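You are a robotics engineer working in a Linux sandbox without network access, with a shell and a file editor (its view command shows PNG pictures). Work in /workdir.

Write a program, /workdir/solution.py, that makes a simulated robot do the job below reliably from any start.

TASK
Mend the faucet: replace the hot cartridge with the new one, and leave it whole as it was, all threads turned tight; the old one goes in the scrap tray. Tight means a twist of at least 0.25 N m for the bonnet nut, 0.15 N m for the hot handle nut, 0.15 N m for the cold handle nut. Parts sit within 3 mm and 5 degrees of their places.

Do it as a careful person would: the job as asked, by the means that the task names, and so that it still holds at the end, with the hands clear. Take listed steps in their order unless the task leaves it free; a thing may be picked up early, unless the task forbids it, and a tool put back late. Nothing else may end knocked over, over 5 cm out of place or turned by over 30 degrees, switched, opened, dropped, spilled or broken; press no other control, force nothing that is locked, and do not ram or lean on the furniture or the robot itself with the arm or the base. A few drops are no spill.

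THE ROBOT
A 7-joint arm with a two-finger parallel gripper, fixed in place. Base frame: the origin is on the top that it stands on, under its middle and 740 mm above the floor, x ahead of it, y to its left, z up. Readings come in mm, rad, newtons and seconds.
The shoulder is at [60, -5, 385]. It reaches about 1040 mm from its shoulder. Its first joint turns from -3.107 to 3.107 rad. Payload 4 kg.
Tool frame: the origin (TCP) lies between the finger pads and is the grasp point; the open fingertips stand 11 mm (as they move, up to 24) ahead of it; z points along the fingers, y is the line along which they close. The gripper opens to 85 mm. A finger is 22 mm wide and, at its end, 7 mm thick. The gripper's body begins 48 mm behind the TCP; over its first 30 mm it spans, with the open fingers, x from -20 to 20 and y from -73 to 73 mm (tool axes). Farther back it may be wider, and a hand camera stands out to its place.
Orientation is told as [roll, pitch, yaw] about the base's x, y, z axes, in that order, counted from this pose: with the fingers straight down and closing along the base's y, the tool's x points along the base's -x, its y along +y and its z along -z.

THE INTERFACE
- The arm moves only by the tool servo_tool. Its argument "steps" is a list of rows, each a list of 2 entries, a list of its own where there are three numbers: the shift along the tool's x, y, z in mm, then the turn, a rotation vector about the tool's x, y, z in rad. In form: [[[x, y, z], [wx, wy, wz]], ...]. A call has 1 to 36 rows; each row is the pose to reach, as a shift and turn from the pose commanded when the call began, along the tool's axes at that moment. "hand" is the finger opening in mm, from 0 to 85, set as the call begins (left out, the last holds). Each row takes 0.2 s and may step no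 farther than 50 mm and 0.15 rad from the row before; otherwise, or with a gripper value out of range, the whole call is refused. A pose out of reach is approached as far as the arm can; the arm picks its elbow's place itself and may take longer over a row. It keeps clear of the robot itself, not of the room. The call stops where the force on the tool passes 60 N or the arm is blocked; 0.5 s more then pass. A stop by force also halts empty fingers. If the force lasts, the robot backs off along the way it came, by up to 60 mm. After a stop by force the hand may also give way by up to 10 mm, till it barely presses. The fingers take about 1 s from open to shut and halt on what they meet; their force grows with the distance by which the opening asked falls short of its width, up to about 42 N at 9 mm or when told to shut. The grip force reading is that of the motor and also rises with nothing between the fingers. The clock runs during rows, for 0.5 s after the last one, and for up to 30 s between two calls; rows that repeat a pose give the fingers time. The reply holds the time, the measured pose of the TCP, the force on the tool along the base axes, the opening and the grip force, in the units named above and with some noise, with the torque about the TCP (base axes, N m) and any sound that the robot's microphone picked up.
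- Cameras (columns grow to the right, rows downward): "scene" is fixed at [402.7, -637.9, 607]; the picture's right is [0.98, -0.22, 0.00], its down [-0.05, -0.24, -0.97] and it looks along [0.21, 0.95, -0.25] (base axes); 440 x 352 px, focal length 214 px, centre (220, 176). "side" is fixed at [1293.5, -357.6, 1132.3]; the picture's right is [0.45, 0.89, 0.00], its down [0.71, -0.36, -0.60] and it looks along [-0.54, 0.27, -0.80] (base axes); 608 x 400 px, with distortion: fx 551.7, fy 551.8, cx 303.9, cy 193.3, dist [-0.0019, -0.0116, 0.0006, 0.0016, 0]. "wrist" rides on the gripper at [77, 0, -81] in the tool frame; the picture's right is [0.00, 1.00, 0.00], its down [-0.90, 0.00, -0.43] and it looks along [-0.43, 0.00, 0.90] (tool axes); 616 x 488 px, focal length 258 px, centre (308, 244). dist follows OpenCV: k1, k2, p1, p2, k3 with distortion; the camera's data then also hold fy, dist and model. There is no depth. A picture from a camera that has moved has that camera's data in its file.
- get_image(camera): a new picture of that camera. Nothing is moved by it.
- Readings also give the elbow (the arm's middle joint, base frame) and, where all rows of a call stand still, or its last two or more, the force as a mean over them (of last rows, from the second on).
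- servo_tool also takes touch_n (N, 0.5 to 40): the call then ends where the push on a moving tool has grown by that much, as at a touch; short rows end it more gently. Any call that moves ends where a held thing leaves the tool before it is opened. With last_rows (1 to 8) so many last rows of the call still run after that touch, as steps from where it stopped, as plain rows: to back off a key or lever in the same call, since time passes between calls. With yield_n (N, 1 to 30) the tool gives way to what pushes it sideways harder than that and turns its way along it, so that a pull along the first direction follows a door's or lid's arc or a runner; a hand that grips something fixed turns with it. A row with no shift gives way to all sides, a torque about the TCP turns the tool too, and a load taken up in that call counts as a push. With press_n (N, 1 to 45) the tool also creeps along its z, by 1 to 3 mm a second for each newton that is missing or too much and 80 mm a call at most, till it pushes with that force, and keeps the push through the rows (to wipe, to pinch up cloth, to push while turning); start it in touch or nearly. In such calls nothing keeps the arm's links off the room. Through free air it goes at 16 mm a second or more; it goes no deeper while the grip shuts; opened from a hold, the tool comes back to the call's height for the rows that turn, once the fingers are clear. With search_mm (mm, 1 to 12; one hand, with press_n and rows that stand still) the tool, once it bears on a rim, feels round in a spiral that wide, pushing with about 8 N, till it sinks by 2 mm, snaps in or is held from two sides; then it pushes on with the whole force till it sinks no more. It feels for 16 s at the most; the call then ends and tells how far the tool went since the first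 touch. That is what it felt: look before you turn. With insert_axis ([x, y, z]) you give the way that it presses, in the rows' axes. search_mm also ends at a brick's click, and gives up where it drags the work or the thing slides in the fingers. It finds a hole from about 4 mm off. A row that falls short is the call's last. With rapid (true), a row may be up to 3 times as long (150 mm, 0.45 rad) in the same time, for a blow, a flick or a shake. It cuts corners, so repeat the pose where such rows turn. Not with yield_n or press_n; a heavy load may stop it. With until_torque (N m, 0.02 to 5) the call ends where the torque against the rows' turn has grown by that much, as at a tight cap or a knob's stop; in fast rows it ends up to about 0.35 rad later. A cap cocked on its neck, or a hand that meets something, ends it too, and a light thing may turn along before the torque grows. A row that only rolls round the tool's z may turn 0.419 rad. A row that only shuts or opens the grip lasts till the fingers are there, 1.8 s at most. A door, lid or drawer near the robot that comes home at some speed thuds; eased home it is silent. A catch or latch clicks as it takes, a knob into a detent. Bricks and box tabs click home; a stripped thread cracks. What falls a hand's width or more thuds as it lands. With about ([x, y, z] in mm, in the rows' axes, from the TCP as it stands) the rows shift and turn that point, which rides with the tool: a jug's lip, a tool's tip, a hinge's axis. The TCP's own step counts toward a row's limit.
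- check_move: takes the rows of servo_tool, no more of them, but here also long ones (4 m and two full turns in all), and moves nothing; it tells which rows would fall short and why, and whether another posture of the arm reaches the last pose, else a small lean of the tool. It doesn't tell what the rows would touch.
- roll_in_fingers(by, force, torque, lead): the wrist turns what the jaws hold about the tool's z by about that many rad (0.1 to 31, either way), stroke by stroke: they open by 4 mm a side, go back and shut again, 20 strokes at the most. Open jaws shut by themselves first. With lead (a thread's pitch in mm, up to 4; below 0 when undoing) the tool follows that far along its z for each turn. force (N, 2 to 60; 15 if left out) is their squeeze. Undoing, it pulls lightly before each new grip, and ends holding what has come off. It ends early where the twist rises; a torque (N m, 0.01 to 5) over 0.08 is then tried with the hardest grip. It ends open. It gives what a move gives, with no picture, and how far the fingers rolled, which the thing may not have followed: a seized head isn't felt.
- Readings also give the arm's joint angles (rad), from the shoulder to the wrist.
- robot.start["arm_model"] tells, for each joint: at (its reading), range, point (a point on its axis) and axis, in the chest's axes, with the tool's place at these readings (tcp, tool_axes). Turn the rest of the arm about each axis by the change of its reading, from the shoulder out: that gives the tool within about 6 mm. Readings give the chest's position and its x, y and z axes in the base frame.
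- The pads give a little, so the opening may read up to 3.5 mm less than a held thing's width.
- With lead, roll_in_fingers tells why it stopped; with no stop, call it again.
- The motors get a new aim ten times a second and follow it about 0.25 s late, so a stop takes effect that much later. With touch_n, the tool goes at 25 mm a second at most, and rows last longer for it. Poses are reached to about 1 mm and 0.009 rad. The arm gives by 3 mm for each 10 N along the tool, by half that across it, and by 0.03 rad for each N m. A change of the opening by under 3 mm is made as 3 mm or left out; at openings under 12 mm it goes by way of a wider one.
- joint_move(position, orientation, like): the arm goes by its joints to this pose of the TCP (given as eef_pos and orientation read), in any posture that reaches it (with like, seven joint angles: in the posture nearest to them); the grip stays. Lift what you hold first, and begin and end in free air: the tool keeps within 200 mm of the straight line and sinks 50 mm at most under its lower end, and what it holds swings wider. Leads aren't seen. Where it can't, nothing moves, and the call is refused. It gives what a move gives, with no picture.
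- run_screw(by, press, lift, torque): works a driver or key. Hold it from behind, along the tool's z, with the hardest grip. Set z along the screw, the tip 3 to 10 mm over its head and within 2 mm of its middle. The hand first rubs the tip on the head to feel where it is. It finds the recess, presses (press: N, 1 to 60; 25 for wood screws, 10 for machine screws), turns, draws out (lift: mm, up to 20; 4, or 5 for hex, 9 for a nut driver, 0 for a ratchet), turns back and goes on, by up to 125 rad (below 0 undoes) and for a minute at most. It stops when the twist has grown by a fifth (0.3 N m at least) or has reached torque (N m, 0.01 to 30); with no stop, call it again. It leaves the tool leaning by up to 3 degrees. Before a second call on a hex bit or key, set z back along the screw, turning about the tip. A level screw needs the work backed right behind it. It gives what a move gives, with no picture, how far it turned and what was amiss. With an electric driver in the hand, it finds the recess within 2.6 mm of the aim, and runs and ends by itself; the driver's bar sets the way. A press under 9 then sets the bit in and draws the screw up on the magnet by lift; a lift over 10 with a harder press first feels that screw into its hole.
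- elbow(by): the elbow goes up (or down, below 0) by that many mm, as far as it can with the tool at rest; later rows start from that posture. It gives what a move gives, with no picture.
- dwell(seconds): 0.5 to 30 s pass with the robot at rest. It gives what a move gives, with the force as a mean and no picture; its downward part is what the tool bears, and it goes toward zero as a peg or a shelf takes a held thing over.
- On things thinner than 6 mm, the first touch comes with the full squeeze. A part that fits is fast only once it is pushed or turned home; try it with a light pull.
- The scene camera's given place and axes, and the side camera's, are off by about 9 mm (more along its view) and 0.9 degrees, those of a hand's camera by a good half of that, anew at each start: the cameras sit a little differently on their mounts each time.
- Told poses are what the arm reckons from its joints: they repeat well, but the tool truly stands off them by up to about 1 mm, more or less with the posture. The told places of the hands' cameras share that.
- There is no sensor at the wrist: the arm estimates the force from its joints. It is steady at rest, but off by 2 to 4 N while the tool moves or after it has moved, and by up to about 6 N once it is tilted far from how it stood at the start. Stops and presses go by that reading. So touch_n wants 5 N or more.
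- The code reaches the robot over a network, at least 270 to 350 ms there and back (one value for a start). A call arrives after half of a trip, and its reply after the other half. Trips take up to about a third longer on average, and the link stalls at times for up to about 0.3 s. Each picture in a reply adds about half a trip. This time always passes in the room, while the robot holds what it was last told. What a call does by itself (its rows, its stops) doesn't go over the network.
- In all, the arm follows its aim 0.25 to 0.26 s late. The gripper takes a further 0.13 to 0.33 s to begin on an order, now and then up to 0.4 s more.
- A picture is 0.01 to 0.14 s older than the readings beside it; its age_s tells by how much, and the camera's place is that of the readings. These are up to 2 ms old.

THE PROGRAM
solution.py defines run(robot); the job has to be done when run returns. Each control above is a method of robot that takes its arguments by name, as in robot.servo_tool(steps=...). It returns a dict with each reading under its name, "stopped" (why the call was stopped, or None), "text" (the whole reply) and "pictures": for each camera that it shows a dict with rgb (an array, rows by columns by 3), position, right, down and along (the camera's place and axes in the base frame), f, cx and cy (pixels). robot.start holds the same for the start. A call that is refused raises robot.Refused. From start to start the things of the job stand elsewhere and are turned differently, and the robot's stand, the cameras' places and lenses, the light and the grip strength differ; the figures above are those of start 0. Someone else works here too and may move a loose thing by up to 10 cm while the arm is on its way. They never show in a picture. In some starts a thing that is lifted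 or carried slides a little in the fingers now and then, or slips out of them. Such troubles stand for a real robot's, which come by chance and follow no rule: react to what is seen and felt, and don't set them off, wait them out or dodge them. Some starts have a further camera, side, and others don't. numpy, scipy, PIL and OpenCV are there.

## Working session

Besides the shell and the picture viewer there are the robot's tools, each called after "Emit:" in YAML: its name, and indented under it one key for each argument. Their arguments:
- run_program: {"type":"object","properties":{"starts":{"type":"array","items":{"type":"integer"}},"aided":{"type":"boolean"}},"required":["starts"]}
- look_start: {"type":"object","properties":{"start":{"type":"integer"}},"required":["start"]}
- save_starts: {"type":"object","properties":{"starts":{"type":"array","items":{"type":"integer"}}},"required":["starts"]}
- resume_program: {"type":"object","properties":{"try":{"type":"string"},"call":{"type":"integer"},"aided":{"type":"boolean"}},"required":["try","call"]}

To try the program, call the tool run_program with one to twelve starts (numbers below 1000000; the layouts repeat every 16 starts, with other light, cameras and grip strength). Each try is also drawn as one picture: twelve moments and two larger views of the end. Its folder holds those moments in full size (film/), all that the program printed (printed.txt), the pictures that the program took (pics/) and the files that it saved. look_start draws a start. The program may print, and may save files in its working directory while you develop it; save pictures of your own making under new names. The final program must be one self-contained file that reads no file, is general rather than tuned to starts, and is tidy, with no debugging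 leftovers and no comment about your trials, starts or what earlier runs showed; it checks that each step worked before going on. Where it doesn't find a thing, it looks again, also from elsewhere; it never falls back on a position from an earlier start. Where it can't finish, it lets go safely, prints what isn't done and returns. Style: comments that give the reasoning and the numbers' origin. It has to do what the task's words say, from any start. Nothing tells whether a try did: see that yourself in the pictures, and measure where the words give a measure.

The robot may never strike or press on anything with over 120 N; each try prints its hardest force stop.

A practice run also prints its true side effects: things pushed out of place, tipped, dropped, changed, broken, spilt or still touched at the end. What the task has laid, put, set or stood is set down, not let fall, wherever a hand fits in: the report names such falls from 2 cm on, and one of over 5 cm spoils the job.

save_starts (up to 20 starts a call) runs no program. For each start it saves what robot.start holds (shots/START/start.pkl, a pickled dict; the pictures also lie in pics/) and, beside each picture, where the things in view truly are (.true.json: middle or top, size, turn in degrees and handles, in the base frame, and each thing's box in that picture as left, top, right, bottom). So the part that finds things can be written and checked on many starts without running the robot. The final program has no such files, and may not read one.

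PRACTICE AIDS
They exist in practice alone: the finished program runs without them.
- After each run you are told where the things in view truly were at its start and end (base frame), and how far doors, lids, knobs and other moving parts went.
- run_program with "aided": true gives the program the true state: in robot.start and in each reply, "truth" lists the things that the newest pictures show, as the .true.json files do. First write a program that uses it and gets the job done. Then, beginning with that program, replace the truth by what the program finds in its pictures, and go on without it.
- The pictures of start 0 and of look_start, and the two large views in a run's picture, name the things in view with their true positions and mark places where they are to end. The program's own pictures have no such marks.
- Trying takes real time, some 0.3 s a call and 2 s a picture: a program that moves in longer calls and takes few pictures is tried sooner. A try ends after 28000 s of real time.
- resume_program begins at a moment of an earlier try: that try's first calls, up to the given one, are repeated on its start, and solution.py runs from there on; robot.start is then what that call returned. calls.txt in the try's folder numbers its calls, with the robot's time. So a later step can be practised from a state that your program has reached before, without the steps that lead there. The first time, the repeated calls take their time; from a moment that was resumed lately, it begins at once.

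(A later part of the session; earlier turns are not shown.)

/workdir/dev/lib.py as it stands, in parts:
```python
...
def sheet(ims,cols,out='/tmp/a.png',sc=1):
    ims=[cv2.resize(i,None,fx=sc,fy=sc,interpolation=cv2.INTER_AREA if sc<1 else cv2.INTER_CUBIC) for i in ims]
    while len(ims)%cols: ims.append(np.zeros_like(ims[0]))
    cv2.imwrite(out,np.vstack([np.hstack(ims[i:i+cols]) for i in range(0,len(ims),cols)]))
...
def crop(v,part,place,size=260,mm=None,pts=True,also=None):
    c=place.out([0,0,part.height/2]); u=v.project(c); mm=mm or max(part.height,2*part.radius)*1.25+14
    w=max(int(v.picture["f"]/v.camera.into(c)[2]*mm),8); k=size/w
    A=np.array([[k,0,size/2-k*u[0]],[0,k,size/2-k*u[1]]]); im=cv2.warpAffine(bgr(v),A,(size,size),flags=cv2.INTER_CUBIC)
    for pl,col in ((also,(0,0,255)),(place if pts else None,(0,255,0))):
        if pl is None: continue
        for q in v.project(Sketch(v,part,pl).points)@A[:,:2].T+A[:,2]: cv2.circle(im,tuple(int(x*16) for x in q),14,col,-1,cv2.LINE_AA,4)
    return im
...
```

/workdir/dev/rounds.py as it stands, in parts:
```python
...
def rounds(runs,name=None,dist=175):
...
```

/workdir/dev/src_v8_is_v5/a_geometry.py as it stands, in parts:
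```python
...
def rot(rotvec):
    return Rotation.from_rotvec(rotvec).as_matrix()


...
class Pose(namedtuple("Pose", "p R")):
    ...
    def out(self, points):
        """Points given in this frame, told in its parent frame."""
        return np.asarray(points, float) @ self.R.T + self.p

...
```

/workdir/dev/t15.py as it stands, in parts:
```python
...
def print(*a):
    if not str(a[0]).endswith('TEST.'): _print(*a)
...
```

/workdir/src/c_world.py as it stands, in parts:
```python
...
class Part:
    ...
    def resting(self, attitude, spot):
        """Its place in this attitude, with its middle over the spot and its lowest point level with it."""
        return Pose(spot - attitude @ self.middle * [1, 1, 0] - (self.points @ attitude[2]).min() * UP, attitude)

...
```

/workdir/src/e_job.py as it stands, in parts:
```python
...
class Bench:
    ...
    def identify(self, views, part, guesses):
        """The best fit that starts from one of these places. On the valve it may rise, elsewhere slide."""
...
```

```bash
cd /workdir && sed -n 421,760p src/e_job.py
```

```text
            # Only with the fingers down does the work need the whole of the wrist's roll.
            if not self.arm.contorted or goal.axis[2] > -0.95:
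                break

    def manages(self, pose, grip=None):
        """Whether the arm could go to the pose and back out. With the fingers down, its model is enough to tell."""
        if pose.axis[2] < -0.98:
            return True
        with suppress(Mishap):
            above, below = pulled_into_reach(pose.raised(SLIDE + 5)), pose.raised(-4)
            out = pulled_into_reach(pose.backed(grip.way_in if grip else 30))
            return self.arm.can_follow(self.route(above) + straight(above, below, 15) + straight(below, out, 15))
        return False

    def look(self):
        return View(self.arm.picture(), self.arm.pose, self.arm.opening, self.mount_error)

    def look_from(self, pose):
        """Until the faucet is found there is no plan of the table; the poses then are high over everything."""
        if self.bench:
            self.travel(pose)
        else:
            self.arm.glide(sweep(self.arm.aim, pose, 35, self.arm.roll))
        return self.look()

    def look_round(self, point, distance):
        """Pictures of the point from three sides, as far as there is room for the hand."""
        rolls = vec(1.4, 0, -1.4) * (1 if self.arm.roll > 0 else -1)
        poses = [self.bench.vantage(point, roll, distance) for roll in rolls]
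        return [self.look_from(pose) for pose in poses if pose]

    def find_faucet(self):
        """Looks from the start, then from ahead of the base, in a widening round."""
        def lookouts():
            yield self.look()
            for angle, roll in ((0, 0), (0, -1.3), (0, 1.3), (-0.5, 0), (0.5, 0), (1, 0), (-1, 0)):
                yield self.look_from(hand_at(vec(60 + 400 * np.cos(angle), 400 * np.sin(angle), HIGH + 20), roll, 0.3))

        for view in lookouts():
            for guess in spot_faucet(view):
                overviews = self.measure_faucet(guess)
                if overviews:
                    return overviews
        raise Failure("the faucet was not found")

    def measure_faucet(self, guess):
        """Calibrates on the index discs, from high up along the deck and then from all round the hot one."""
        sightings = []

        def sight(pose):
            view = self.look_from(pose)
            for disc, colour in ((HOT_DISC, view.red), (COLD_DISC, view.blue)):
                for centre in find_discs(view, colour, guess.out(disc), 40)[:1]:
                    sightings.append((view, disc, view.project(centre)))
            return view

        overviews = [sight(hand_over(guess.out([x, 0, 0]), HIGH)) for x in (340, 120, -80)]
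        if len(sightings) < 3:
            return None
        self.mount_error, guess, _ = calibrate(sightings, guess)
        close_ups = [sight(hand_at(guess.out([0, 0, height]), roll)) for roll, height in
                     ((-1, 290), (-1.4, 240), (-2.1, 180), (-1.05, 180), (0, 180), (1.05, 180), (2.1, 180), (1.4, 240))]
        self.mount_error, faucet, miss = calibrate(sightings, guess)
        if miss > 1.5 or len(sightings) < 8:
            return None
        overviews, close_ups = ([replace(view, mount_error=self.mount_error) for view in views]
                                for views in (overviews, close_ups))
        self.bench, self.arm.shelf = Bench(faucet), wall_shelf(faucet)
        # The handle turns freely on the stem, so the way that its spokes point has to be noted.
        guesses = [self.bench.seats[HANDLE].spun(yaw, faucet.p) for yaw in np.arange(-0.6, 0.7, 0.4)]
        fit = max((refine(close_ups[1:], HANDLE, guess, freedoms([UP], [0.2 * UP]), NUT.solids(self.bench.seats[NUT]))
                   for guess in guesses), key=lambda fit: fit.score)
        self.bench.seats[HANDLE] = self.bench.places[HANDLE] = upright(guesses[0].p, fit.place.yaw)
        return overviews

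    def survey(self):
        """Finds the faucet, and then the rest, first in the pictures that were taken from high up."""
        views = self.find_faucet()
        bench = self.bench
        bench.table_edge = find_table_edge(views, bench.faucet)
        self.find_leaflet(views)
        self.find_tray(views, bench.faucet.out([150, 50, 0]), 450)
        if not self.find_in(views, NEW, []):
            self.search(NEW, bench.faucet.out([250, 0, 0]))

    def find_leaflet(self, views):
        """It only has to be kept clear of, so the job goes on if further looks show none either."""
        faucet = self.bench.faucet
        closer = ([self.look_from(hand_over(faucet.out([x, 120, 0]), HIGH))] for x in (200, -50))
        for leaflet, score in (find_leaflet(pictures, faucet) for pictures in chain([views], closer)):
            if score > 0.3:
                self.bench.leaflet = leaflet
                return

    def find_tray(self, views, near, within):
        """Seeks the tray near a point in these pictures, then from elsewhere. Half its border has to show."""
        lookouts = [self.bench.faucet.out([x, y, 0]) for x in (450, 150, -200) for y in (0, 200)]
        while True:
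            tray, score = find_tray(views, near, within)
            if score > 0.5:
                self.bench.tray = tray
                return
            if not lookouts:
                raise Failure("the scrap tray was not found")
            near, within = lookouts.pop(0), 250
            views = [self.look_from(hand_over(near, HIGH))]

    def examine(self, part, guess):
        """Looks closely at a place from three sides, and notes the part's place if it is there."""
        bench, middle = self.bench, guess.out(part.middle)
        bench.places[part] = guess
        views = self.look_round(middle, 175)
        del bench.places[part]
        fit = bench.fit_on_valve(views, part) if bench.on_valve(guess) else bench.fit_at(views, part, middle)
        if fit.score < HINT:
            return False
        fit = bench.loosen(views, part, fit)
        # What is half hidden can only give half the evidence.
        if fit.score < EVIDENCE * min(part.size, 28) * np.clip(fit.shown / 0.7, 0.5, 1) or fit.agreement < MATCH:
            return False
        # On the valve the stem hides the hole's edge, but what has dropped back over the stem has not turned over.
        overturned = part.spoke and not bench.on_valve(fit.place) and shows_underside(views, fit.place)
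        bench.places[part] = fit.place @ Pose(2 * part.middle, rot([np.pi, 0, 0])) if overturned else fit.place
        # It may have pushed others aside.
        for other in bench.neighbours(part):
            fit = bench.refit(views, other)
            if fit.agreement > 1.4 * MATCH and fit.shown > 0.5:
                bench.places[other] = fit.place
        return True

    def find_in(self, views, part, tried):
        """Examines the two likeliest places of the part in these pictures, apart from those tried before."""
        def new(point):
            return all(np.linalg.norm(point - other) > 30 for other in tried)

        bench = self.bench
        fits = [bench.fit_at(views, part, point) for point in list(filter(new, bench.suspects(views, part)))[:5]]
        for fit in sorted(fits + [bench.fit_on_valve(views, part)], key=lambda fit: -fit.score)[:2]:
            if fit.score > HINT and new(fit.place.out(part.middle)):
                if self.examine(part, fit.place):
                    return True
                tried.append(fit.place.out(part.middle))
        return False

    def search(self, part, near):
        """Looks for a lost part round this point, then over the rest of the table."""
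        bench, tried = self.bench, []
        bench.places.pop(part, None)
        grid = bench.faucet.out(list(product(np.arange(-300, 601, 200), (bench.table_edge + 60, 90, 250), [0])))
        room = np.min([solid.distance(grid) for solid in bench.solids() + [STAND_ZONE] if solid.top > 100], axis=0)
        grid = grid[(np.linalg.norm(grid, axis=1) < 900) & (room > 30)]
        for centre in [near * [1, 1, 0], *sorted(grid, key=lambda point: np.linalg.norm(point - near))]:
            views = self.look_round(centre, 290)
            if views and self.find_in(views, part, tried):
                return
        raise Failure(f"the {part.name} was not found")

    def relocate(self, part):
        """Looks closely at the part's noted place, and searches if it is not there."""
        place = self.bench.places[part]
        if not self.examine(part, place):
            self.search(part, place.out(part.middle))

    def track(self, part):
        """Notes where the part is now; True if one picture from here showed it within 20 mm of its noted place."""
        place, fit = self.bench.places[part], self.bench.refit([self.look()], part)
        if fit.shown < 0.3:
            return True
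        if fit.agreement > MATCH:
            self.bench.places[part] = fit.place
        else:
            self.search(part, place.out(part.middle))
        return fit.agreement > MATCH

    # -- taking and leaving

    def hover(self, pose, grip):
        """Opens the fingers and brings them just short of the part."""
        self.arm.grip(grip.opening)
        self.travel(pulled_into_reach(pose.backed(grip.way_in)))

    def go_round(self, pose, grip):
        """From above the part to the pose, with the open fingers round it."""
        self.arm.settle(pulled_into_reach(pose.backed(grip.way_in - 4)))
        if self.arm.feel(pose, 8, 4):
            raise Mishap("the fingers met something on their way to it")

    def close_on(self, width):
        """Shuts the fingers; the opening tells whether they have the part. The pads give by up to 3.5 mm."""
        self.arm.grip(0)
        if abs(self.arm.opening - width) > 5:
            raise Mishap(f"the fingers closed to {self.arm.opening:.0f} mm, not to {width:.0f}")

    def carry(self, grip, rest):
        """From here on the part rides with the hand."""
        self.grip, self.rest, self.arm.load = grip, rest, grip.part
        del self.bench.places[grip.part]

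    def let_go(self, place):
        """Leaves the held part at this place, and draws the fingers off it."""
        grip, self.grip, self.arm.load = self.grip, None, None
        self.bench.places[grip.part] = place
        self.arm.grip(grip.opening)
        self.back_off(grip.way_in)

    def back_off(self, distance):
        goal = pulled_into_reach(self.arm.aim.backed(distance))
        self.arm.line(goal, 10)
        if np.linalg.norm(self.arm.pose.p - goal.p) > 2:
            self.arm.settle(goal)

    def rake(self, part):
        """Draws a part some way out of its corner with the fingertips."""
        place = self.bench.places[part]
        for pose, stroke, gain, opening in self.bench.ways_to_rake(part, place):
            if self.manages(pose):
                self.arm.grip(opening)
                self.travel(pose.backed(40))
                self.arm.settle(pose.backed(36))
                self.arm.feel(pose.raised(-1), 8)
                self.arm.grip(0)
                self.arm.feel(self.arm.aim.shifted(stroke), 20, 4)
                self.arm.grip(opening)
                self.bench.places[part] = place.shifted(gain)
                return self.back_off(40)
        raise Failure(f"the hand cannot get at the {part.name}")

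    def make_room(self, part):
        """Moves the nearest neighbour that can be gripped, or else the part itself."""
        for other in self.bench.neighbours(part):
            if other is not OLD and any(self.bench.plans(other, self.bench.places[other])):
                self.take(other)
                return self.park()
        self.rake(part)

    def plans(self, part):
        return (plan for plan in self.bench.plans(part, self.bench.places[part]) if self.manages(plan.pose, plan.grip))

    def approach(self, part, suits):
        """Comes to rest just over the part, wherever it has got to, and returns the plan for taking it.

        That is the first plan that suits, or else the first of all. A loose part can be moved by someone else
        while the hand is on its way, so it is looked at once more from there.
        """
        places, plan = self.bench.places, True
        for _ in range(10):
            self.part = part
            # A fallen part is taken at a lean, from where the camera sees it too flatly to place it.
            if places[part].tilt > STANDING or not plan:
                self.relocate(part)
            plan = next(chain(filter(suits, self.plans(part)), self.plans(part)), None)
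            if plan is None:
                self.make_room(part)
                continue
            self.hover(plan.pose, plan.grip)
            if self.bench.on_valve(places[part]) or places[part].tilt > STANDING:
                return plan
            before = places[part].out(part.points)
            if self.track(part) and np.linalg.norm(places[part].out(part.points) - before, axis=1).max() < 5:
                return plan._replace(pose=places[part] @ plan.grip.held.inverse())
        raise Mishap("it was never where it had been seen")

    def take(self, part, suits=bool):
        """Picks the part up as it lies; True if it is then held upright and squarely."""
        place = self.bench.places[part]
        if self.bench.on_valve(place) and part.lead:
            self.unscrew(part)
            self.lift_off()
            return True
        plan = self.approach(part, suits)
        self.go_round(plan.pose, plan.grip)
        self.close_on(plan.grip.width)
        # The pads have brought the part to their middle; a picture tells where it sits along them.
        tool, place = self.arm.pose, self.bench.places[part]
        place = place.shifted(-tool.into(place.out(part.middle))[1] * tool.R[:, 1])
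        if not self.bench.on_valve(place) and place.tilt < STANDING:
            free = freedoms([2 * np.cross(tool.R[:, 1], UP)], [0.08 * UP] if part.spoke else [])
            fit = refine([self.look()], part, place, free)
            place = fit.place if fit.agreement > MATCH else place
        self.carry(plan.grip._replace(held=tool.inverse() @ place), rot(swing(place.axis, plan.rest[:, 2])) @ place.R)
        self.lift_off()
        return plan.direct and place.tilt < STANDING

    def lift_off(self):
        """Raises the held part clear of where it sat."""
        start, place = self.arm.aim, self.arm.aim @ self.grip.held
        if not self.bench.on_valve(place):
            return self.arm.glide(self.bench.way_out(start, self.grip))
        # Carefully at first: the cartridge's seals hold it for 15 mm, and a cover has little play on the stem.
        rise = max(self.entry(self.grip.part) + 14 - place.p[2], 0)
        if not self.arm.shove(min(rise, 18), 45):
            self.let_go(place)
            raise Mishap("it sticks on the valve")
        self.arm.line(leaned_into_reach(start.raised(rise)), 8)

    @staticmethod
    def entry(part):
        """The height that its foot passes as it leaves the valve: the stem's top, or the bore's."""
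        return STEM_TOP if part in COVERS else BORE_TOP

    def set_down(self, pose):
        """Lowers the held part until it bears, however it sits in the fingers, and lets go."""
        self.travel(pulled_into_reach(pose.raised(SLIDE + 5)))
        self.arm.settle(pulled_into_reach(pose.raised(SLIDE)))
        if not self.arm.feel(leaned_into_reach(pose.raised(-16))):
            raise Mishap("it did not come to rest where it should")
        self.let_go((self.arm.pose @ self.grip.held).raised(pose.p[2] - self.arm.pose.p[2]))

    def first_manageable(self, poses, grip):
        return next((pose for pose in islice(poses, 60) if self.manages(pose, grip)), None)

    def park(self):
        """Sets the held part down on the table, turned as planned or else as it is, and notes its place."""
        part = self.grip.part
        for rest in (self.rest, (self.arm.aim @ self.grip.held).R):
            pose = self.first_manageable(self.bench.parkings(self.grip, rest, self.arm.aim.p), self.grip)
            if pose:
                self.set_down(pose)
                # What was set down at a lean may tip or roll, and the camera sees it too flatly from there.
                return self.track(part) if pose.axis[2] < -0.98 else self.relocate(part)
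        raise Failure(f"there is no room on the table for the {part.name}")

    # -- the threads

    def on_thread(self, part, place, roll):
        """The tool's pose on a threaded part with the wrist at this roll, and the grip."""
        return grip_on(part, place, facing(place.p, roll))

    def regrip(self, part, roll, raised):
        """Lets the threaded part be, rolls the wrist back and grips it again."""
        self.arm.grip(part.width + 9)
        self.arm.stroke(self.arm.roll - roll)
        self.arm.settle(self.on_thread(part, self.bench.seats[part].raised(raised), roll)[0])
        self.close_on(part.width)

    def unscrew(self, part):
        """Turns until the thread is run out and a light pull lifts the part."""
        seat = self.bench.seats[part]
        pose, grip = self.on_thread(part, seat, -STROKE_ROLL)
        self.hover(pose.raised(self.bench.places[part].p[2] - seat.p[2]), grip)
```

```bash
cd /workdir && sed -n 761,990p src/e_job.py
```

```text
        self.go_round(pose, grip)
        self.close_on(part.width)
        for turned in 2 * STROKE_ROLL * np.arange(1, 12):
            self.arm.stroke(-2 * STROKE_ROLL, part.lead)
            raised, pose = part.lead * min(turned / TURN, THREAD_TURNS), self.arm.aim
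            if turned > THREAD_TURNS * TURN:
                if not self.arm.feel(leaned_into_reach(pose.raised(6)), 8, 1.5):
                    place = seat.raised(raised).spun(turned, seat.p)
                    return self.carry(grip._replace(held=pose.inverse() @ place), place.R)
                self.arm.line(pose)
            self.regrip(part, -STROKE_ROLL, raised)
        raise Failure(f"the {part.name} does not come off")

    def screw_on(self, part):
        """Quick strokes to just short of the seat; the rest is left to the twist."""
        left = (THREAD_TURNS - 0.15) * TURN
        while True:
            angle = min(self.arm.roll + STROKE_ROLL, left)
            self.arm.stroke(angle, part.lead)
            left -= angle
            if left < 0.01:
                return
            self.regrip(part, STROKE_ROLL, part.lead * left / TURN)

    def twist_home(self, part, place, angle):
        """Tightens until the nut has twice stood 1.6 times the task's twist; 1.2 times if the pads slip."""
        stood = 0
        for margin in (1.6, 1.6, 1.6, 1.2, 1.2, 1.2):
            pose, grip = self.on_thread(part, place, 1.0)
            self.arm.grip(part.width + 9)
            self.arm.stroke(self.arm.roll - 1.0)
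            self.arm.settle(pose)
            stood += self.arm.twist(angle, margin * part.tight, part.lead)
            if stood == 2:
                break
        self.back_off(grip.way_in)
        if stood < 2:
            raise Mishap("it did not get tight")

    # -- putting on

    def check_grip(self):
        """A slide along the pads shows as a shift up or down the picture; a still part's fit keeps to 0.4 mm."""
        view, place = self.look(), self.arm.pose @ self.grip.held
        fit = refine([view], self.grip.part, place, freedoms([4 * view.tool.R[:, 0]]))
        if fit.agreement < MATCH or np.linalg.norm(fit.place.p - place.p) > 1.2:
            raise Mishap("it has slid in the fingers")

    def put_on(self, part):
        """Lowers the held part over the stem, or into the valve, until it bears."""
        place = self.bench.seats[part].raised(part.lead * THREAD_TURNS)
        rise = self.entry(part) - place.p[2]
        self.travel(leaned_into_reach(self.bench.stances(self.grip, place)[0][0].raised(rise + SLIDE)))
        self.check_grip()
        pose, _ = self.bench.stances(self.grip, place)[0]
        self.arm.settle(leaned_into_reach(pose.raised(rise + 6)))
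        # The cartridge bears on its seals 15 mm before it is home.
        early = 18 if part is NEW else 2
        for _ in range(4):
            self.arm.feel(leaned_into_reach(pose.raised(-6)), 6, 2.5)
            if self.arm.pose.p[2] < pose.p[2] + early:
                return
            # The fits are under 1 mm, so it may have caught on an edge: feel round for the hole, then centre again.
            self.arm.find_hole()
            self.arm.follow([leaned_into_reach(pose.raised(self.arm.pose.p[2] - pose.p[2] + 1.5))])
        if self.arm.pose.p[2] > pose.p[2] + early + 4:
            raise Mishap("it did not go on")

    def check_stem(self):
        """Touches the stem with the shut fingers; their height then tells whether the cartridge is home."""
        self.arm.grip(0)
        self.arm.feel(leaned_into_reach(self.arm.aim.backed(-35)))
        top = self.arm.pose.out([0, 0, tip_lead(0)])[2]
        self.back_off(20)
        if abs(top - STEM_TOP) > 2.5:
            raise Mishap(f"its stem ends {top - STEM_TOP:.1f} mm from where it should")

    def check_seat(self, part):
        """The part is on the stem, so one picture tells its height."""
        seat = self.bench.seats[part]
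        fit = self.bench.identify([self.look()], part, [seat])
        if fit.agreement < MATCH or abs(fit.place.p[2] - seat.p[2]) > 2.5 or abs(wrap(fit.place.yaw - seat.yaw)) > 0.06:
            raise Mishap("it does not sit in its place")

    # -- the steps

    def take_off(self, part):
        """Brings a cover from the faucet to the table, unless it has fallen there."""
        while self.bench.places[part].out(part.points)[:, 2].min() > TRAY_RIM:
            self.take(part)
            self.park()

    def scrap(self, part):
        """Sets the part down in the tray, with a grip that reaches there."""
        bench = self.bench
        if not bench.in_tray(part):
            self.take(part, lambda plan: self.first_manageable(bench.tray_stances(plan.grip, plan.rest), plan.grip))
            self.set_down(self.over_tray())
            self.track(part)
        if not bench.in_tray(part):
            raise Mishap("it did not stay in the tray")

    def over_tray(self):
        """Carries the part to the tray, wherever that has got to, and returns the pose that sets it down there."""
        bench, before = self.bench, None
        for _ in range(5):
            pose = self.first_manageable(bench.tray_stances(self.grip, self.rest), self.grip)
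            if pose is None:
                raise Mishap("this grip does not reach into the tray")
            if before and np.linalg.norm(bench.tray.p - before.p) < 8:
                return pose
            before = bench.tray
            self.find_tray([self.look_from(pulled_into_reach(pose.raised(70)))], before.p, 130)
        raise Mishap("the tray was not where it had been seen")

    def take_squarely(self, part):
        """A part that has fallen or stands in a corner is first set up on a free spot."""
        def turns(rest):
            return abs(rest[2, 2] - place.R[2, 2]) > 0.5

        def suits(plan):
            parkings = self.bench.parkings(plan.grip, plan.rest, plan.pose.p)
            return not turns(plan.rest) or self.first_manageable(parkings, plan.grip)

        for _ in range(10):
            place = self.bench.places[part]
            if self.take(part, suits):
                return
            if not turns(self.rest):
                self.bench.bad_spots.append(self.arm.aim.p)
            self.park()
        raise Failure(f"the {part.name} could not be set upright")

    def fit(self, part):
        """Puts a part on the valve, screws or presses it home, and checks that it is there."""
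        self.take_squarely(part)
        self.put_on(part)
        if part.lead:
            self.grip = self.arm.load = None
            self.bench.places[part] = self.bench.seats[part]
            self.screw_on(part)
            self.twist_home(part, self.bench.seats[part], 4.0)
        else:
            if part is NEW:
                self.arm.shove(-30, 35)
            self.let_go(self.bench.seats[part])
        if part is NEW:
            self.check_stem()
        else:
            self.check_seat(part)

    def check_cold(self):
        """The cold nut was not undone, but it has to be tight as well."""
        place = self.bench.faucet @ upright([VALVE_SPACING, 0, NUT.seat])
        pose, grip = self.on_thread(NUT, place, 1.0)
        self.hover(pose, grip)
        self.go_round(pose, grip)
        self.twist_home(NUT, place, 0.4)

    def free_hand(self):
        """Parks what is still held and backs away from what is not; True if a part was parked."""
        if self.arm.holds:
            self.lift_off()
            self.park()
            return True
        lost, self.grip, self.arm.load = self.grip, None, None
        if lost and self.arm.opening > 3:
            # The fingers have caught something else, so that is lowered until it bears.
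            self.arm.feel(self.arm.aim.raised(-self.arm.aim.p[2]))
        self.arm.grip(min(self.arm.opening + 20, 85))
        self.back_off(45)
        return False

    def persist(self, name, step, *parts):
        """Runs a step; after a mishap it frees the hand, finds the step's part again and starts over."""
        self.part = parts[0] if parts else None
        for attempt in range(12):
            try:
                if attempt:
                    # A part that has fallen needs a moment to come to rest.
                    self.arm.wait(2)
                    near = self.arm.pose.p
                    if not self.free_hand() and self.part:
                        self.search(self.part, near)
                return step(*parts)
            except Mishap as mishap:
                print(f"While {name}: {mishap}.")
        raise Failure("twelve attempts went wrong")

    def steps(self):
        """The job: what each step is called, the step, and its part."""
        return ([("finding the things", self.survey)]
                + [(f"taking off the {part.name}", self.take_off, part) for part in COVERS]
                + [("scrapping the old cartridge", self.scrap, OLD)]
                + [(f"fitting the {part.name}", self.fit, part) for part in (NEW,) + COVERS[::-1]]
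                + [("checking the cold handle nut", self.check_cold)])

    def stand_clear(self):
        """Leaves the hand empty and high. What cannot be parked is lowered until it bears before it is let go."""
        with suppress(Exception):
            if self.grip:
                self.free_hand()
        self.arm.load = None
        if self.grip:
            self.arm.feel(self.arm.aim.raised(-self.arm.aim.p[2]))
        self.arm.grip(min(self.arm.opening + 20, 85))
        back = pulled_into_reach(self.arm.aim.backed(40))
        high = pulled_into_reach(back.raised(max(HIGH - back.p[2], 0)))
        self.arm.follow(straight(self.arm.aim, back, 10) + straight(back, high, 20))


def run(robot):
    """Does the job, or as much of it as can be done, and leaves the hand clear."""
    job = Job(robot)
    to_do = job.steps()
    try:
        while to_do:
            job.persist(*to_do[0])
            to_do.pop(0)
        print("The faucet is mended.")
    except Exception as problem:  # whatever it was, the hand still has to let go safely
        print(f"Stopped: {problem}. Not done: {', '.join(name for name, *_ in to_do)}.")
    job.stand_clear()
```

```bash
cd /workdir && cat dev/rounds.py dev/lib.py dev/py dev/t15.py dev/dev.py dev/log.py dev/mkstate.py dev/t14.py
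```

```text
exec(open('/workdir/dev/lib.py').read())
def rounds(runs,name=None,dist=175):
    for run in runs:
        try: F,M,E=load(run)
        except Exception: continue
        for i,e in enumerate(E):
            if 'round' in e and e['round'][2]==dist and (name is None or e['round'][0]==name):
                part=PARTS[e['round'][0]]; es=[x for x in E[max(i-2,0):i+1] if x['n']>e['n']-12]
                b=bench_of(run,e); b.places.pop(part,None)
                ts=[t for t in (truth_of(x,part,e['round'][1]) for x in es) if t]
                yield run,e['n'],part,b,[view_of(x,M) for x in es],np.array(e['round'][1]),(ts[-1] if ts else None)
def allruns(lo=21): return [os.path.basename(d) for d in sorted(glob.glob('/workdir/runs/*')) if int(os.path.basename(d)[:3])>=lo]
import sys,pickle,glob,os
sys.path.insert(0,'/workdir/dev')
for _f in sorted(glob.glob('/workdir/src/*.py')): exec(compile(open(_f).read(),_f,'exec'))
IDENT=Pose(np.zeros(3),np.eye(3))
def load(run):
    d=pickle.load(open(f'/workdir/runs/{run}/log.pkl','rb')); last=None; out=[]
    M=Pose(*d['mount']) if 'mount' in d else IDENT
    for e in d['log']:
        if 'eef_pos' in e: last=e
        if 'pic' in e and last is not None:
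            e['last']=last; out.append(e)
    return (Pose(*d['faucet']) if 'faucet' in d else None),M,out
def tool_of(e): return Pose(np.array(e['eef_pos'],float),Rotation.from_euler('xyz',e['orientation']).as_matrix()@FINGERS_DOWN)
def view_of(e,M):
    p=dict(e['pic']); p['rgb']=cv2.imdecode(p['png'],1); return View(p,tool_of(e['last']),e['last']['opening'],M)
def bgr(v): return np.ascontiguousarray(v.rgb[...,::-1]).astype(np.uint8)
def draw(im,v,pts,c=(0,255,0),r=1,k=1):
    for u in v.project(np.reshape(pts,(-1,3))):
        if np.isfinite(u).all() and abs(u).max()<3000: cv2.circle(im,tuple(int(x*16) for x in (u+.5)*k-.5),int(r*16),c,-1,cv2.LINE_AA,4)
def sheet(ims,cols,out='/tmp/a.png',sc=1):
    ims=[cv2.resize(i,None,fx=sc,fy=sc,interpolation=cv2.INTER_AREA if sc<1 else cv2.INTER_CUBIC) for i in ims]
    while len(ims)%cols: ims.append(np.zeros_like(ims[0]))
    cv2.imwrite(out,np.vstack([np.hstack(ims[i:i+cols]) for i in range(0,len(ims),cols)]))
PARTS={p.name:p for p in (NUT,HANDLE,BELL,BONNET,OLD,NEW)}
TNAME={'handle nut':'hot handle nut','old cartridge':'hot cartridge'}
def crop(v,part,place,size=260,mm=None,pts=True,also=None):
    c=place.out([0,0,part.height/2]); u=v.project(c); mm=mm or max(part.height,2*part.radius)*1.25+14
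    w=max(int(v.picture["f"]/v.camera.into(c)[2]*mm),8); k=size/w
    A=np.array([[k,0,size/2-k*u[0]],[0,k,size/2-k*u[1]]]); im=cv2.warpAffine(bgr(v),A,(size,size),flags=cv2.INTER_CUBIC)
    for pl,col in ((also,(0,0,255)),(place if pts else None,(0,255,0))):
        if pl is None: continue
        for q in v.project(Sketch(v,part,pl).points)@A[:,:2].T+A[:,2]: cv2.circle(im,tuple(int(x*16) for x in q),14,col,-1,cv2.LINE_AA,4)
    return im
def truth_of(e,part,near):
    c=[t for t in e.get('truth') or [] if t['name']==TNAME.get(part.name,part.name)]
    return min(c,key=lambda t:np.linalg.norm(np.array(t['centre'])-near)) if c else None
def bench_of(run,e=None):
    d=pickle.load(open(f'/workdir/runs/{run}/log.pkl','rb')); b=Bench(Pose(*d['faucet']))
    b.tray=d['tray'] and Pose(*d['tray']); b.leaflet=d['leaflet'] and Pose(*d['leaflet']); b.table_edge=d['edge']
    b.seats[HANDLE]=b.places[HANDLE]=Pose(*d['handle'])
    if e is not None and e.get('places'): b.places={PARTS[k]:Pose(*v) for k,v in e['places'].items()}
    return b
def file_view(run,n,M,opening=60):
    import json
    f=f'/workdir/runs/{run}/pics/{n:03d}_wrist'; d=json.load(open(f+'.json')); d['rgb']=cv2.imread(f+'.png')[...,::-1]
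    A=Rotation.from_matrix(np.column_stack([d['right'],d['down'],d['along']])).as_matrix()
    C=Rotation.from_matrix(np.column_stack([[0,1,0],[-0.903,0,-0.43],[-0.43,0,0.903]])).as_matrix()
    R=A@C.T
    return View(d,Pose(np.array(d['position'])-R@CAMERA,R),opening,M)
def pic_numbers(run): return sorted(int(os.path.basename(f).split('_')[0]) for f in glob.glob(f'/workdir/runs/{run}/pics/*wrist.png'))
def recalibrate(run,guess,count=16):
    S=[]
    for n in pic_numbers(run)[1:count]:
        v=file_view(run,n,IDENT,85)
        for disc,colour in ((HOT_DISC,v.red),(COLD_DISC,v.blue)):
            for c in find_discs(v,colour,guess.out(disc),40)[:1]: S.append((v,disc,v.project(c)))
    return calibrate(S,guess)
#!/bin/sh
# runs python code from stdin with lib loaded
cd /workdir && rm -f /tmp/a.png && (echo "exec(open('/workdir/dev/lib.py').read())"; cat) > /tmp/_s.py && python3 /tmp/_s.py "$@"
class Dropper(Dev):
    """lets go of the carried part at a random moment of a carry"""
    def __init__(self,robot):
        super().__init__(robot)
        self.rng=rng=np.random.default_rng(int(abs(robot.start['eef_pos'][0])*10+abs(robot.start['contact_force'][0])*1000)+SEED); self.fuse=None; self.count={}; self.dropped=None
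        arm=self.arm; servo=arm.servo
        def rigged(rows,end,**o):
            if self.fuse is not None and arm.load and 'hand' not in o and 'press_n' not in o:
                d=np.cumsum(np.linalg.norm(np.diff([np.zeros(3)]+[r[0] for r in rows],axis=0),axis=1))
                if d[-1]>self.fuse:
                    k=int(np.argmax(d>self.fuse)); self.fuse=None; part=arm.load; arm.load=None; start=arm.aim
                    poses=[start@Pose(np.array(r[0]),rot(r[1])) for r in rows]
                    k0=max(k-2,0)
                    if k0: servo(rows[:k0],poses[k0-1],**o)
                    at=poses[k]@self.grip.held; w=arm.opening
                    self.dropped=(part,self.bench.faucet.into(at.p),arm.robot.n)
                    arm.follow(poses[k0:k+1],hand=float(w+7))
                    arm.follow(straight(arm.aim,arm.aim,5)*2)
                    arm.grip(0); arm.load=part
                    if arm.opening>3: print('  ',arm.robot.n,'drop',part.name,'z',round(at.p[2]),'closed to',arm.opening)
                    raise Mishap('TEST')
                self.fuse-=d[-1]
            return servo(rows,end,**o)
        arm.servo=rigged
    def carry(self,grip,rest):
        super().carry(grip,rest); self.fuse=None
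        if self.rng.uniform()<P_DROP and self.count.get(self.stepname,0)<1:
            self.fuse=self.rng.uniform(5,420)
        self.count[self.stepname]=1
    def persist(self,name,*a):
        self.stepname=name; return super().persist(name,*a)
    def search(self,part,near):
        d,self.dropped=self.dropped,None; n=self.arm.robot.n; self.budget=6
        try: super().search(part,near)
        finally:
            F=self.bench.faucet; p=self.bench.places.get(part); t=self.truth(part,near)
            print('  ',n,'search',part.name,'from',d and np.round(d[1]).astype(int).tolist(),'at',p and (np.round(F.into(p.out(part.middle))).astype(int).tolist(),round(np.degrees(p.tilt))),'calls',self.arm.robot.n-n,'' if p else t and np.round(F.into(t['centre'])))
    def find_in(self,views,part,tried):
        if super().find_in(views,part,tried): return True
        self.budget=getattr(self,'budget',9)-1
        if self.budget<=0: raise Failure('search budget')
        return False
_print=print
def print(*a):
    if not str(a[0]).endswith('TEST.'): _print(*a)
SEED=0; P_DROP=0.5
Job=Dropper
NAMES={NUT:'hot handle nut',HANDLE:'cross handle',BELL:'trim bell',BONNET:'bonnet nut',OLD:'hot cartridge',NEW:'new cartridge'}
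import time as _time
VERBOSE=False
def r1(x): return np.round(np.asarray(x,float),1).tolist()
LAST=[None]
_refine=refine
def refine(views,part,*a,**k):
    LAST[0]=_refine(views,part,*a,**k); return LAST[0]
class LogBench(Bench):
    def identify(self,views,part,guesses):
        LAST[0]=fit=super().identify(views,part,guesses)
        if fit.place: LOG[-1].setdefault('fits',[]).append((part.name,len(views),tuple(fit.place),*fit[1:]))
        self.last=fit
        return fit
    def loosen(self,*a):
        self.loose=super().loosen(*a); return self.loose
Bench=LogBench
class Dev(Job):
    def __init__(self,robot):
        super().__init__(robot); JOB.append(self)
    def truth(self,part,near):
        c=[t for t in self.arm.robot.truth or [] if t['name']==NAMES[part]]
        return min(c,key=lambda t:np.linalg.norm(np.array(t['centre'])-near)) if c else None
    def say(self,tag,part,place,always=False,extra=''):
        mid=place.out(part.middle); t=self.truth(part,mid); tilt=round(np.degrees(place.tilt))
        LOG[-1].setdefault('notes',[]).append((tag,part.name,tuple(place),extra))
        if t is None:
            if always: print(' ',self.arm.robot.n,tag,part.name,np.round(mid).tolist(),'t',tilt,extra)
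        elif always or VERBOSE or np.linalg.norm(t['centre']-mid)>2.5 or abs(t['tilt']-tilt)>3:
            print(' ',self.arm.robot.n,tag,part.name,'off',np.round(t['centre']-mid).tolist(),'t',t['tilt'],'vs',tilt,extra)
    def look(self):
        v=super().look()
        LOG[-1].update(places={p.name:tuple(x) for p,x in self.bench.places.items()} if self.bench else {},
                       grip=(self.grip.part.name,tuple(self.grip.held),self.grip.width) if self.grip else None)
        return v
    def look_round(self,point,distance):
        views=super().look_round(point,distance); LOG[-1]['round']=(self.lost.name,point,distance); return views
    lost=NEW
    def search(self,part,near):
        self.lost=part; super().search(part,near)
    def track(self,part):
        n=self.arm.robot.n; ok=super().track(part); f=self.bench.last
        if ok: self.say('track',part,self.bench.places[part],f.agreement<0.33,f'{f.agreement:.2f} shown {f.shown:.2f}')
        else: print(' ',n+1,'TRACK LOST',part.name,[round(float(x),2) for x in LOG[n]['fits'][0][3:]])
        return ok
    def examine(self,part,guess):
        self.lost=part; self.bench.loose=None; ok=super().examine(part,guess); f=self.bench.loose or self.bench.last
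        self.say('examine' if ok else 'EXAMINE NO',part,self.bench.places.get(part,f.place or guess),not ok or f.agreement<0.33,f'{f.agreement:.2f} {f.score:.0f}')
        return ok
    def put_on(self,part):
        super().put_on(part)
        gap=(self.arm.pose@self.grip.held).p[2]-part.seat-part.lead*4-15*(part is NEW)
        if abs(gap)>2: print(' ',self.arm.robot.n,'on',part.name,round(gap,1))
    def check_grip(self):
        try: super().check_grip()
        finally:
            place=self.arm.pose@self.grip.held; d=(LAST[0].place.p-place.p)@self.arm.pose.R[:,0]
            self.say('in hand',self.grip.part,place,abs(d)>0.7 or LAST[0].agreement<0.3,f'moved {d:.1f} {LAST[0].agreement:.2f}')
    def persist(self,*a):
        try: return super().persist(*a)
        except Failure: raise
        except Exception:
            import traceback; traceback.print_exc(); raise
    def rake(self,part):
        place=self.bench.places[part]; t=self.truth(part,place.p); super().rake(part)
        if t:
            g=self.bench.places[part].p-place.p; u=self.truth(part,place.p); d=np.array(u['centre'])-t['centre'] if u else np.zeros(3)
            print(' ',self.arm.robot.n,'rake',part.name,t['tilt'],'want',round(np.linalg.norm(g)),'gain',round(d@unit(g)),'of',round(np.linalg.norm(d)))
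    def make_room(self,part):
        print(' ',self.arm.robot.n,'make room',part.name,np.round(self.bench.faucet.into(self.bench.places[part].out(part.middle))).tolist()); super().make_room(part)
    def park(self):
        t0=(self.arm.aim@self.grip.held).tilt
        if t0>0.2: print(' ',self.arm.robot.n,'park',self.grip.part.name,round(np.degrees(t0)),'->',round(np.degrees(Pose(0,self.rest).tilt)))
        super().park()
JOB=[]; _run=run; Job=Dev
def run(robot):
    try: _run(Logged(robot))
    finally:
        print('calls',JOB[-1].arm.robot.n,'cpu',round(_time.process_time())); dump(JOB[-1])


# ---- dev logging
import pickle, inspect
LOG = []
class Logged:
    def __init__(self, robot):
        self._r = robot; self.start = robot.start; self.Refused = robot.Refused; self.truth = robot.start.get('truth'); self.n = 0
    def __getattr__(self, name):
        f = getattr(self._r, name)
        def call(**k):
            r = f(**k); self.n += 1
            if r.get('truth') is not None: self.truth = r['truth']
            st = [s.function for s in inspect.stack(0)[1:9]]
            e = {a: b for a, b in r.items() if a != 'pictures'}
            e.update(n=self.n, call=name, stack=st, args={a: b for a, b in k.items() if a != 'steps'}, rows=len(k.get('steps', [])), tag=TAG[0])
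            if r.get('pictures', {}).get('wrist'):
                p = dict(r['pictures']['wrist']); p['png'] = cv2.imencode('.png', p.pop('rgb'))[1]; e['pic'] = p
            LOG.append(e)
            return r
        return call
TAG = ['']
def dump(job=None):
    extra = {}
    if job is not None and job.bench is not None:
        b = job.bench
        extra = dict(faucet=tuple(b.faucet), mount=tuple(job.mount_error), tray=b.tray and tuple(b.tray), leaflet=b.leaflet and tuple(b.leaflet), edge=b.table_edge, handle=tuple(b.seats[HANDLE]))
    pickle.dump(dict(log=LOG, **extra), open('log.pkl', 'wb'))
# mkstate.py run x y yawdeg -> dev/state_<run>.py
exec(open('/workdir/dev/lib.py').read())
run=sys.argv[1]; L=lambda P:[np.round(P[0],6).tolist(),np.round(P[1],6).tolist()]
if os.path.exists(f'/workdir/runs/{run}/log.pkl'):
    d=pickle.load(open(f'/workdir/runs/{run}/log.pkl','rb')); S={k:L(d[k]) for k in ('faucet','mount','tray','leaflet','handle')}; S['edge']=float(d['edge'])
else:
    x,y,a=map(float,sys.argv[2:5]); M,F,miss=recalibrate(run,upright([x,y,0],np.radians(a)))
    views=[file_view(run,n,M,85) for n in pic_numbers(run)[2:5]]
    S=dict(faucet=L(F),mount=L(M),tray=L(find_tray(views,F.out([150,50,0]),450)[0]),leaflet=L(find_leaflet(views,F)[0]),edge=float(find_table_edge(views,F)),handle=L(F.raised(114)))
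open(f'/workdir/dev/state_{run}.py','w').write('STATE='+repr(S)+'\n'+open('/workdir/dev/state5006.py').read().split('\n',1)[1])
STATE={'faucet': [[448.981493, -110.76665, 0.0], [[0.999998, 0.001887, 0.0], [-0.001887, 0.999998, 0.0], [0.0, 0.0, 1.0]]], 'mount': [[-0.87742, 0.465874, -0.41353], [[0.999981, -0.001032, -0.006129], [0.001001, 0.999987, -0.00497], [0.006134, 0.004964, 0.999969]]], 'tray': [[823.075591, 33.950163, 0.0], [[0.991445, -0.130526, 0.0], [0.130526, 0.991445, 0.0], [0.0, 0.0, 1.0]]], 'leaflet': [[499.472107, 149.138521, 0.0], [[0.949827, -0.312774, 0.0], [0.312774, 0.949827, 0.0], [0.0, 0.0, 1.0]]], 'edge': -161.0, 'handle': [[448.981493, -110.76665, 114.0], [[0.999998, 0.001887, 0.0], [-0.001887, 0.999998, 0.0], [0.0, 0.0, 1.0]]]}
def restore(job,places):
    P=lambda k:Pose(*map(np.array,STATE[k]))
    job.mount_error=P('mount'); b=job.bench=Bench(P('faucet')); b.tray=P('tray'); b.leaflet=P('leaflet'); b.table_edge=STATE['edge']
    b.seats[HANDLE]=P('handle'); b.places=places; job.arm.shelf=wall_shelf(b.faucet); return b
class Resumed(Dev):
    def __init__(self,robot):
        super().__init__(robot)
        b=restore(self,{HANDLE:upright([303,-129,0]),NUT:upright([318,-39,0]),NEW:upright([786,-204,0]),BELL:BELL.resting(rot(1.5*UP)@rot([0,1.58,0]),vec(611,2,0))})
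        b.places[OLD]=b.seats[OLD]; b.places[BONNET]=b.seats[BONNET]; self.once=True
    def first(self,part):
        if self.once:
            self.once=False; self.carry(self.on_thread(BONNET,self.bench.seats[BONNET],0)[1],np.eye(3)); raise Mishap('slip')
        self.take_off(part)
    def steps(self): return [('x',self.first,BONNET)]+super().steps()[5:6]
Job=Resumed; VERBOSE=True
```

```bash
cd /workdir && ls runs | tail -12 && cut -c1-220 runs/063_start207/printed.txt | head -60
```

```text
059_start6024
060_start6017
061_start6022
062_start6017
063_start200
063_start201
063_start202
063_start203
063_start204
063_start205
063_start206
063_start207
   77 search handle nut from [-85, 87, 93] at ([-91, 86, 7], 0) calls 12 
   132 search trim bell from [20, 102, 23] at ([29, 102, 28], 0) calls 12 
  283 examine bonnet nut off [1.0, 0.0, 0.0] t 180 vs 0 0.54 467
   271 search bonnet nut from [335, -19, 98] at ([274, -45, 14], 0) calls 12 
  286 track bonnet nut off [1.0, 0.0, 0.0] t 180 vs 0 0.45 shown 1.00
  294 in hand bonnet nut off [2.0, 1.0, 0.0] t 180 vs 0 moved 0.1 0.37
While fitting the bonnet nut: it did not go on.
  336 in hand bonnet nut off [2.0, 1.0, 1.0] t 180 vs 0 moved 0.3 0.37
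While fitting the bonnet nut: it did not go on.
  364 track bonnet nut off [2.0, 0.0, 1.0] t 180 vs 0 0.46 shown 1.00
  367 track bonnet nut off [2.0, 1.0, 1.0] t 180 vs 0 0.46 shown 1.00
  375 in hand bonnet nut off [1.0, 0.0, 0.0] t 179 vs 0 moved -0.6 0.36
While fitting the bonnet nut: it did not go on.
  405 track bonnet nut off [1.0, 0.0, 1.0] t 180 vs 0 0.47 shown 1.00
  408 track bonnet nut off [1.0, -0.0, 1.0] t 180 vs 0 0.49 shown 1.00
  416 in hand bonnet nut off [2.0, 1.0, 0.0] t 180 vs 0 moved -0.4 0.36
While fitting the bonnet nut: it did not go on.
  460 in hand bonnet nut off [2.0, 1.0, 1.0] t 180 vs 0 moved -0.3 0.36
While fitting the bonnet nut: it did not go on.
  490 track bonnet nut off [1.0, 0.0, 0.0] t 180 vs 0 0.46 shown 1.00
  493 track bonnet nut off [1.0, -0.0, 0.0] t 180 vs 0 0.48 shown 1.00
  501 in hand bonnet nut off [1.0, 1.0, 1.0] t 180 vs 0 moved -0.2 0.36
While fitting the bonnet nut: it did not go on.
  529 track bonnet nut off [2.0, -0.0, 1.0] t 180 vs 0 0.48 shown 1.00
  532 track bonnet nut off [2.0, -0.0, 1.0] t 180 vs 0 0.47 shown 1.00
  540 in hand bonnet nut off [2.0, 2.0, 1.0] t 180 vs 0 moved 0.0 0.37
While fitting the bonnet nut: it did not go on.
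  569 track bonnet nut off [1.0, -0.0, 1.0] t 180 vs 0 0.47 shown 1.00
  572 track bonnet nut off [1.0, 0.0, 1.0] t 180 vs 0 0.47 shown 1.00
  580 in hand bonnet nut off [1.0, 2.0, 1.0] t 180 vs 0 moved 0.3 0.36
While fitting the bonnet nut: it did not go on.
  610 track bonnet nut off [1.0, 0.0, 1.0] t 180 vs 0 0.47 shown 1.00
  613 track bonnet nut off [1.0, 0.0, 1.0] t 180 vs 0 0.46 shown 1.00
  621 in hand bonnet nut off [1.0, 0.0, 1.0] t 180 vs 0 moved -0.8 0.37
While fitting the bonnet nut: it did not go on.
  649 track bonnet nut off [1.0, -1.0, 0.0] t 180 vs 0 0.45 shown 1.00
  652 track bonnet nut off [1.0, -1.0, 0.0] t 180 vs 0 0.47 shown 1.00
  660 in hand bonnet nut off [2.0, 1.0, 1.0] t 180 vs 0 moved -0.5 0.37
While fitting the bonnet nut: it did not go on.
  699 in hand bonnet nut off [1.0, 1.0, 1.0] t 180 vs 0 moved -0.4 0.36
While fitting the bonnet nut: it did not go on.
Stopped: twelve attempts went wrong. Not done: fitting the bonnet nut, fitting the trim bell, fitting the cross handle, fitting the handle nut, checking the cold handle nut.
  726 track bonnet nut off [2.0, 0.0, 1.0] t 180 vs 0 0.46 shown 1.00
calls 728 cpu 73
```

```bash
cd /workdir && cat > /tmp/q.py <<'E'
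exec(open('/workdir/dev/rounds.py').read())
ims=[]
for run,n,part,b,views,pt,t in rounds(['063_start207'],'bonnet nut'):
    if n>290: break
    res=[]
    for R in (np.eye(3),rot([np.pi,0,0])):
        f=b.identify(views,part,[part.resting(R,np.array(t['centre'])*[1,1,0])]); res.append(f)
        print(n,t['tilt'],round(np.degrees(f.place.tilt)),f[1:], np.round(f.place.out(part.middle)-t['centre'],1))
    ims+=[crop(v,part,res[0].place,300,pts=False) for v in views]
    for f in res: ims+=[crop(v,part,f.place,300) for v in views]
sheet(ims,3)
E
python3 /tmp/q.py
```

```text
283 180 0 (np.float64(465.9009113875334), np.float64(0.537427146085766), np.float64(0.9999999999999996)) [-1.  -0.  -0.5]
283 180 180 (np.float64(430.0450931211626), np.float64(0.5645510856398551), np.float64(1.0)) [-0.6  0.7 -0.5]
```

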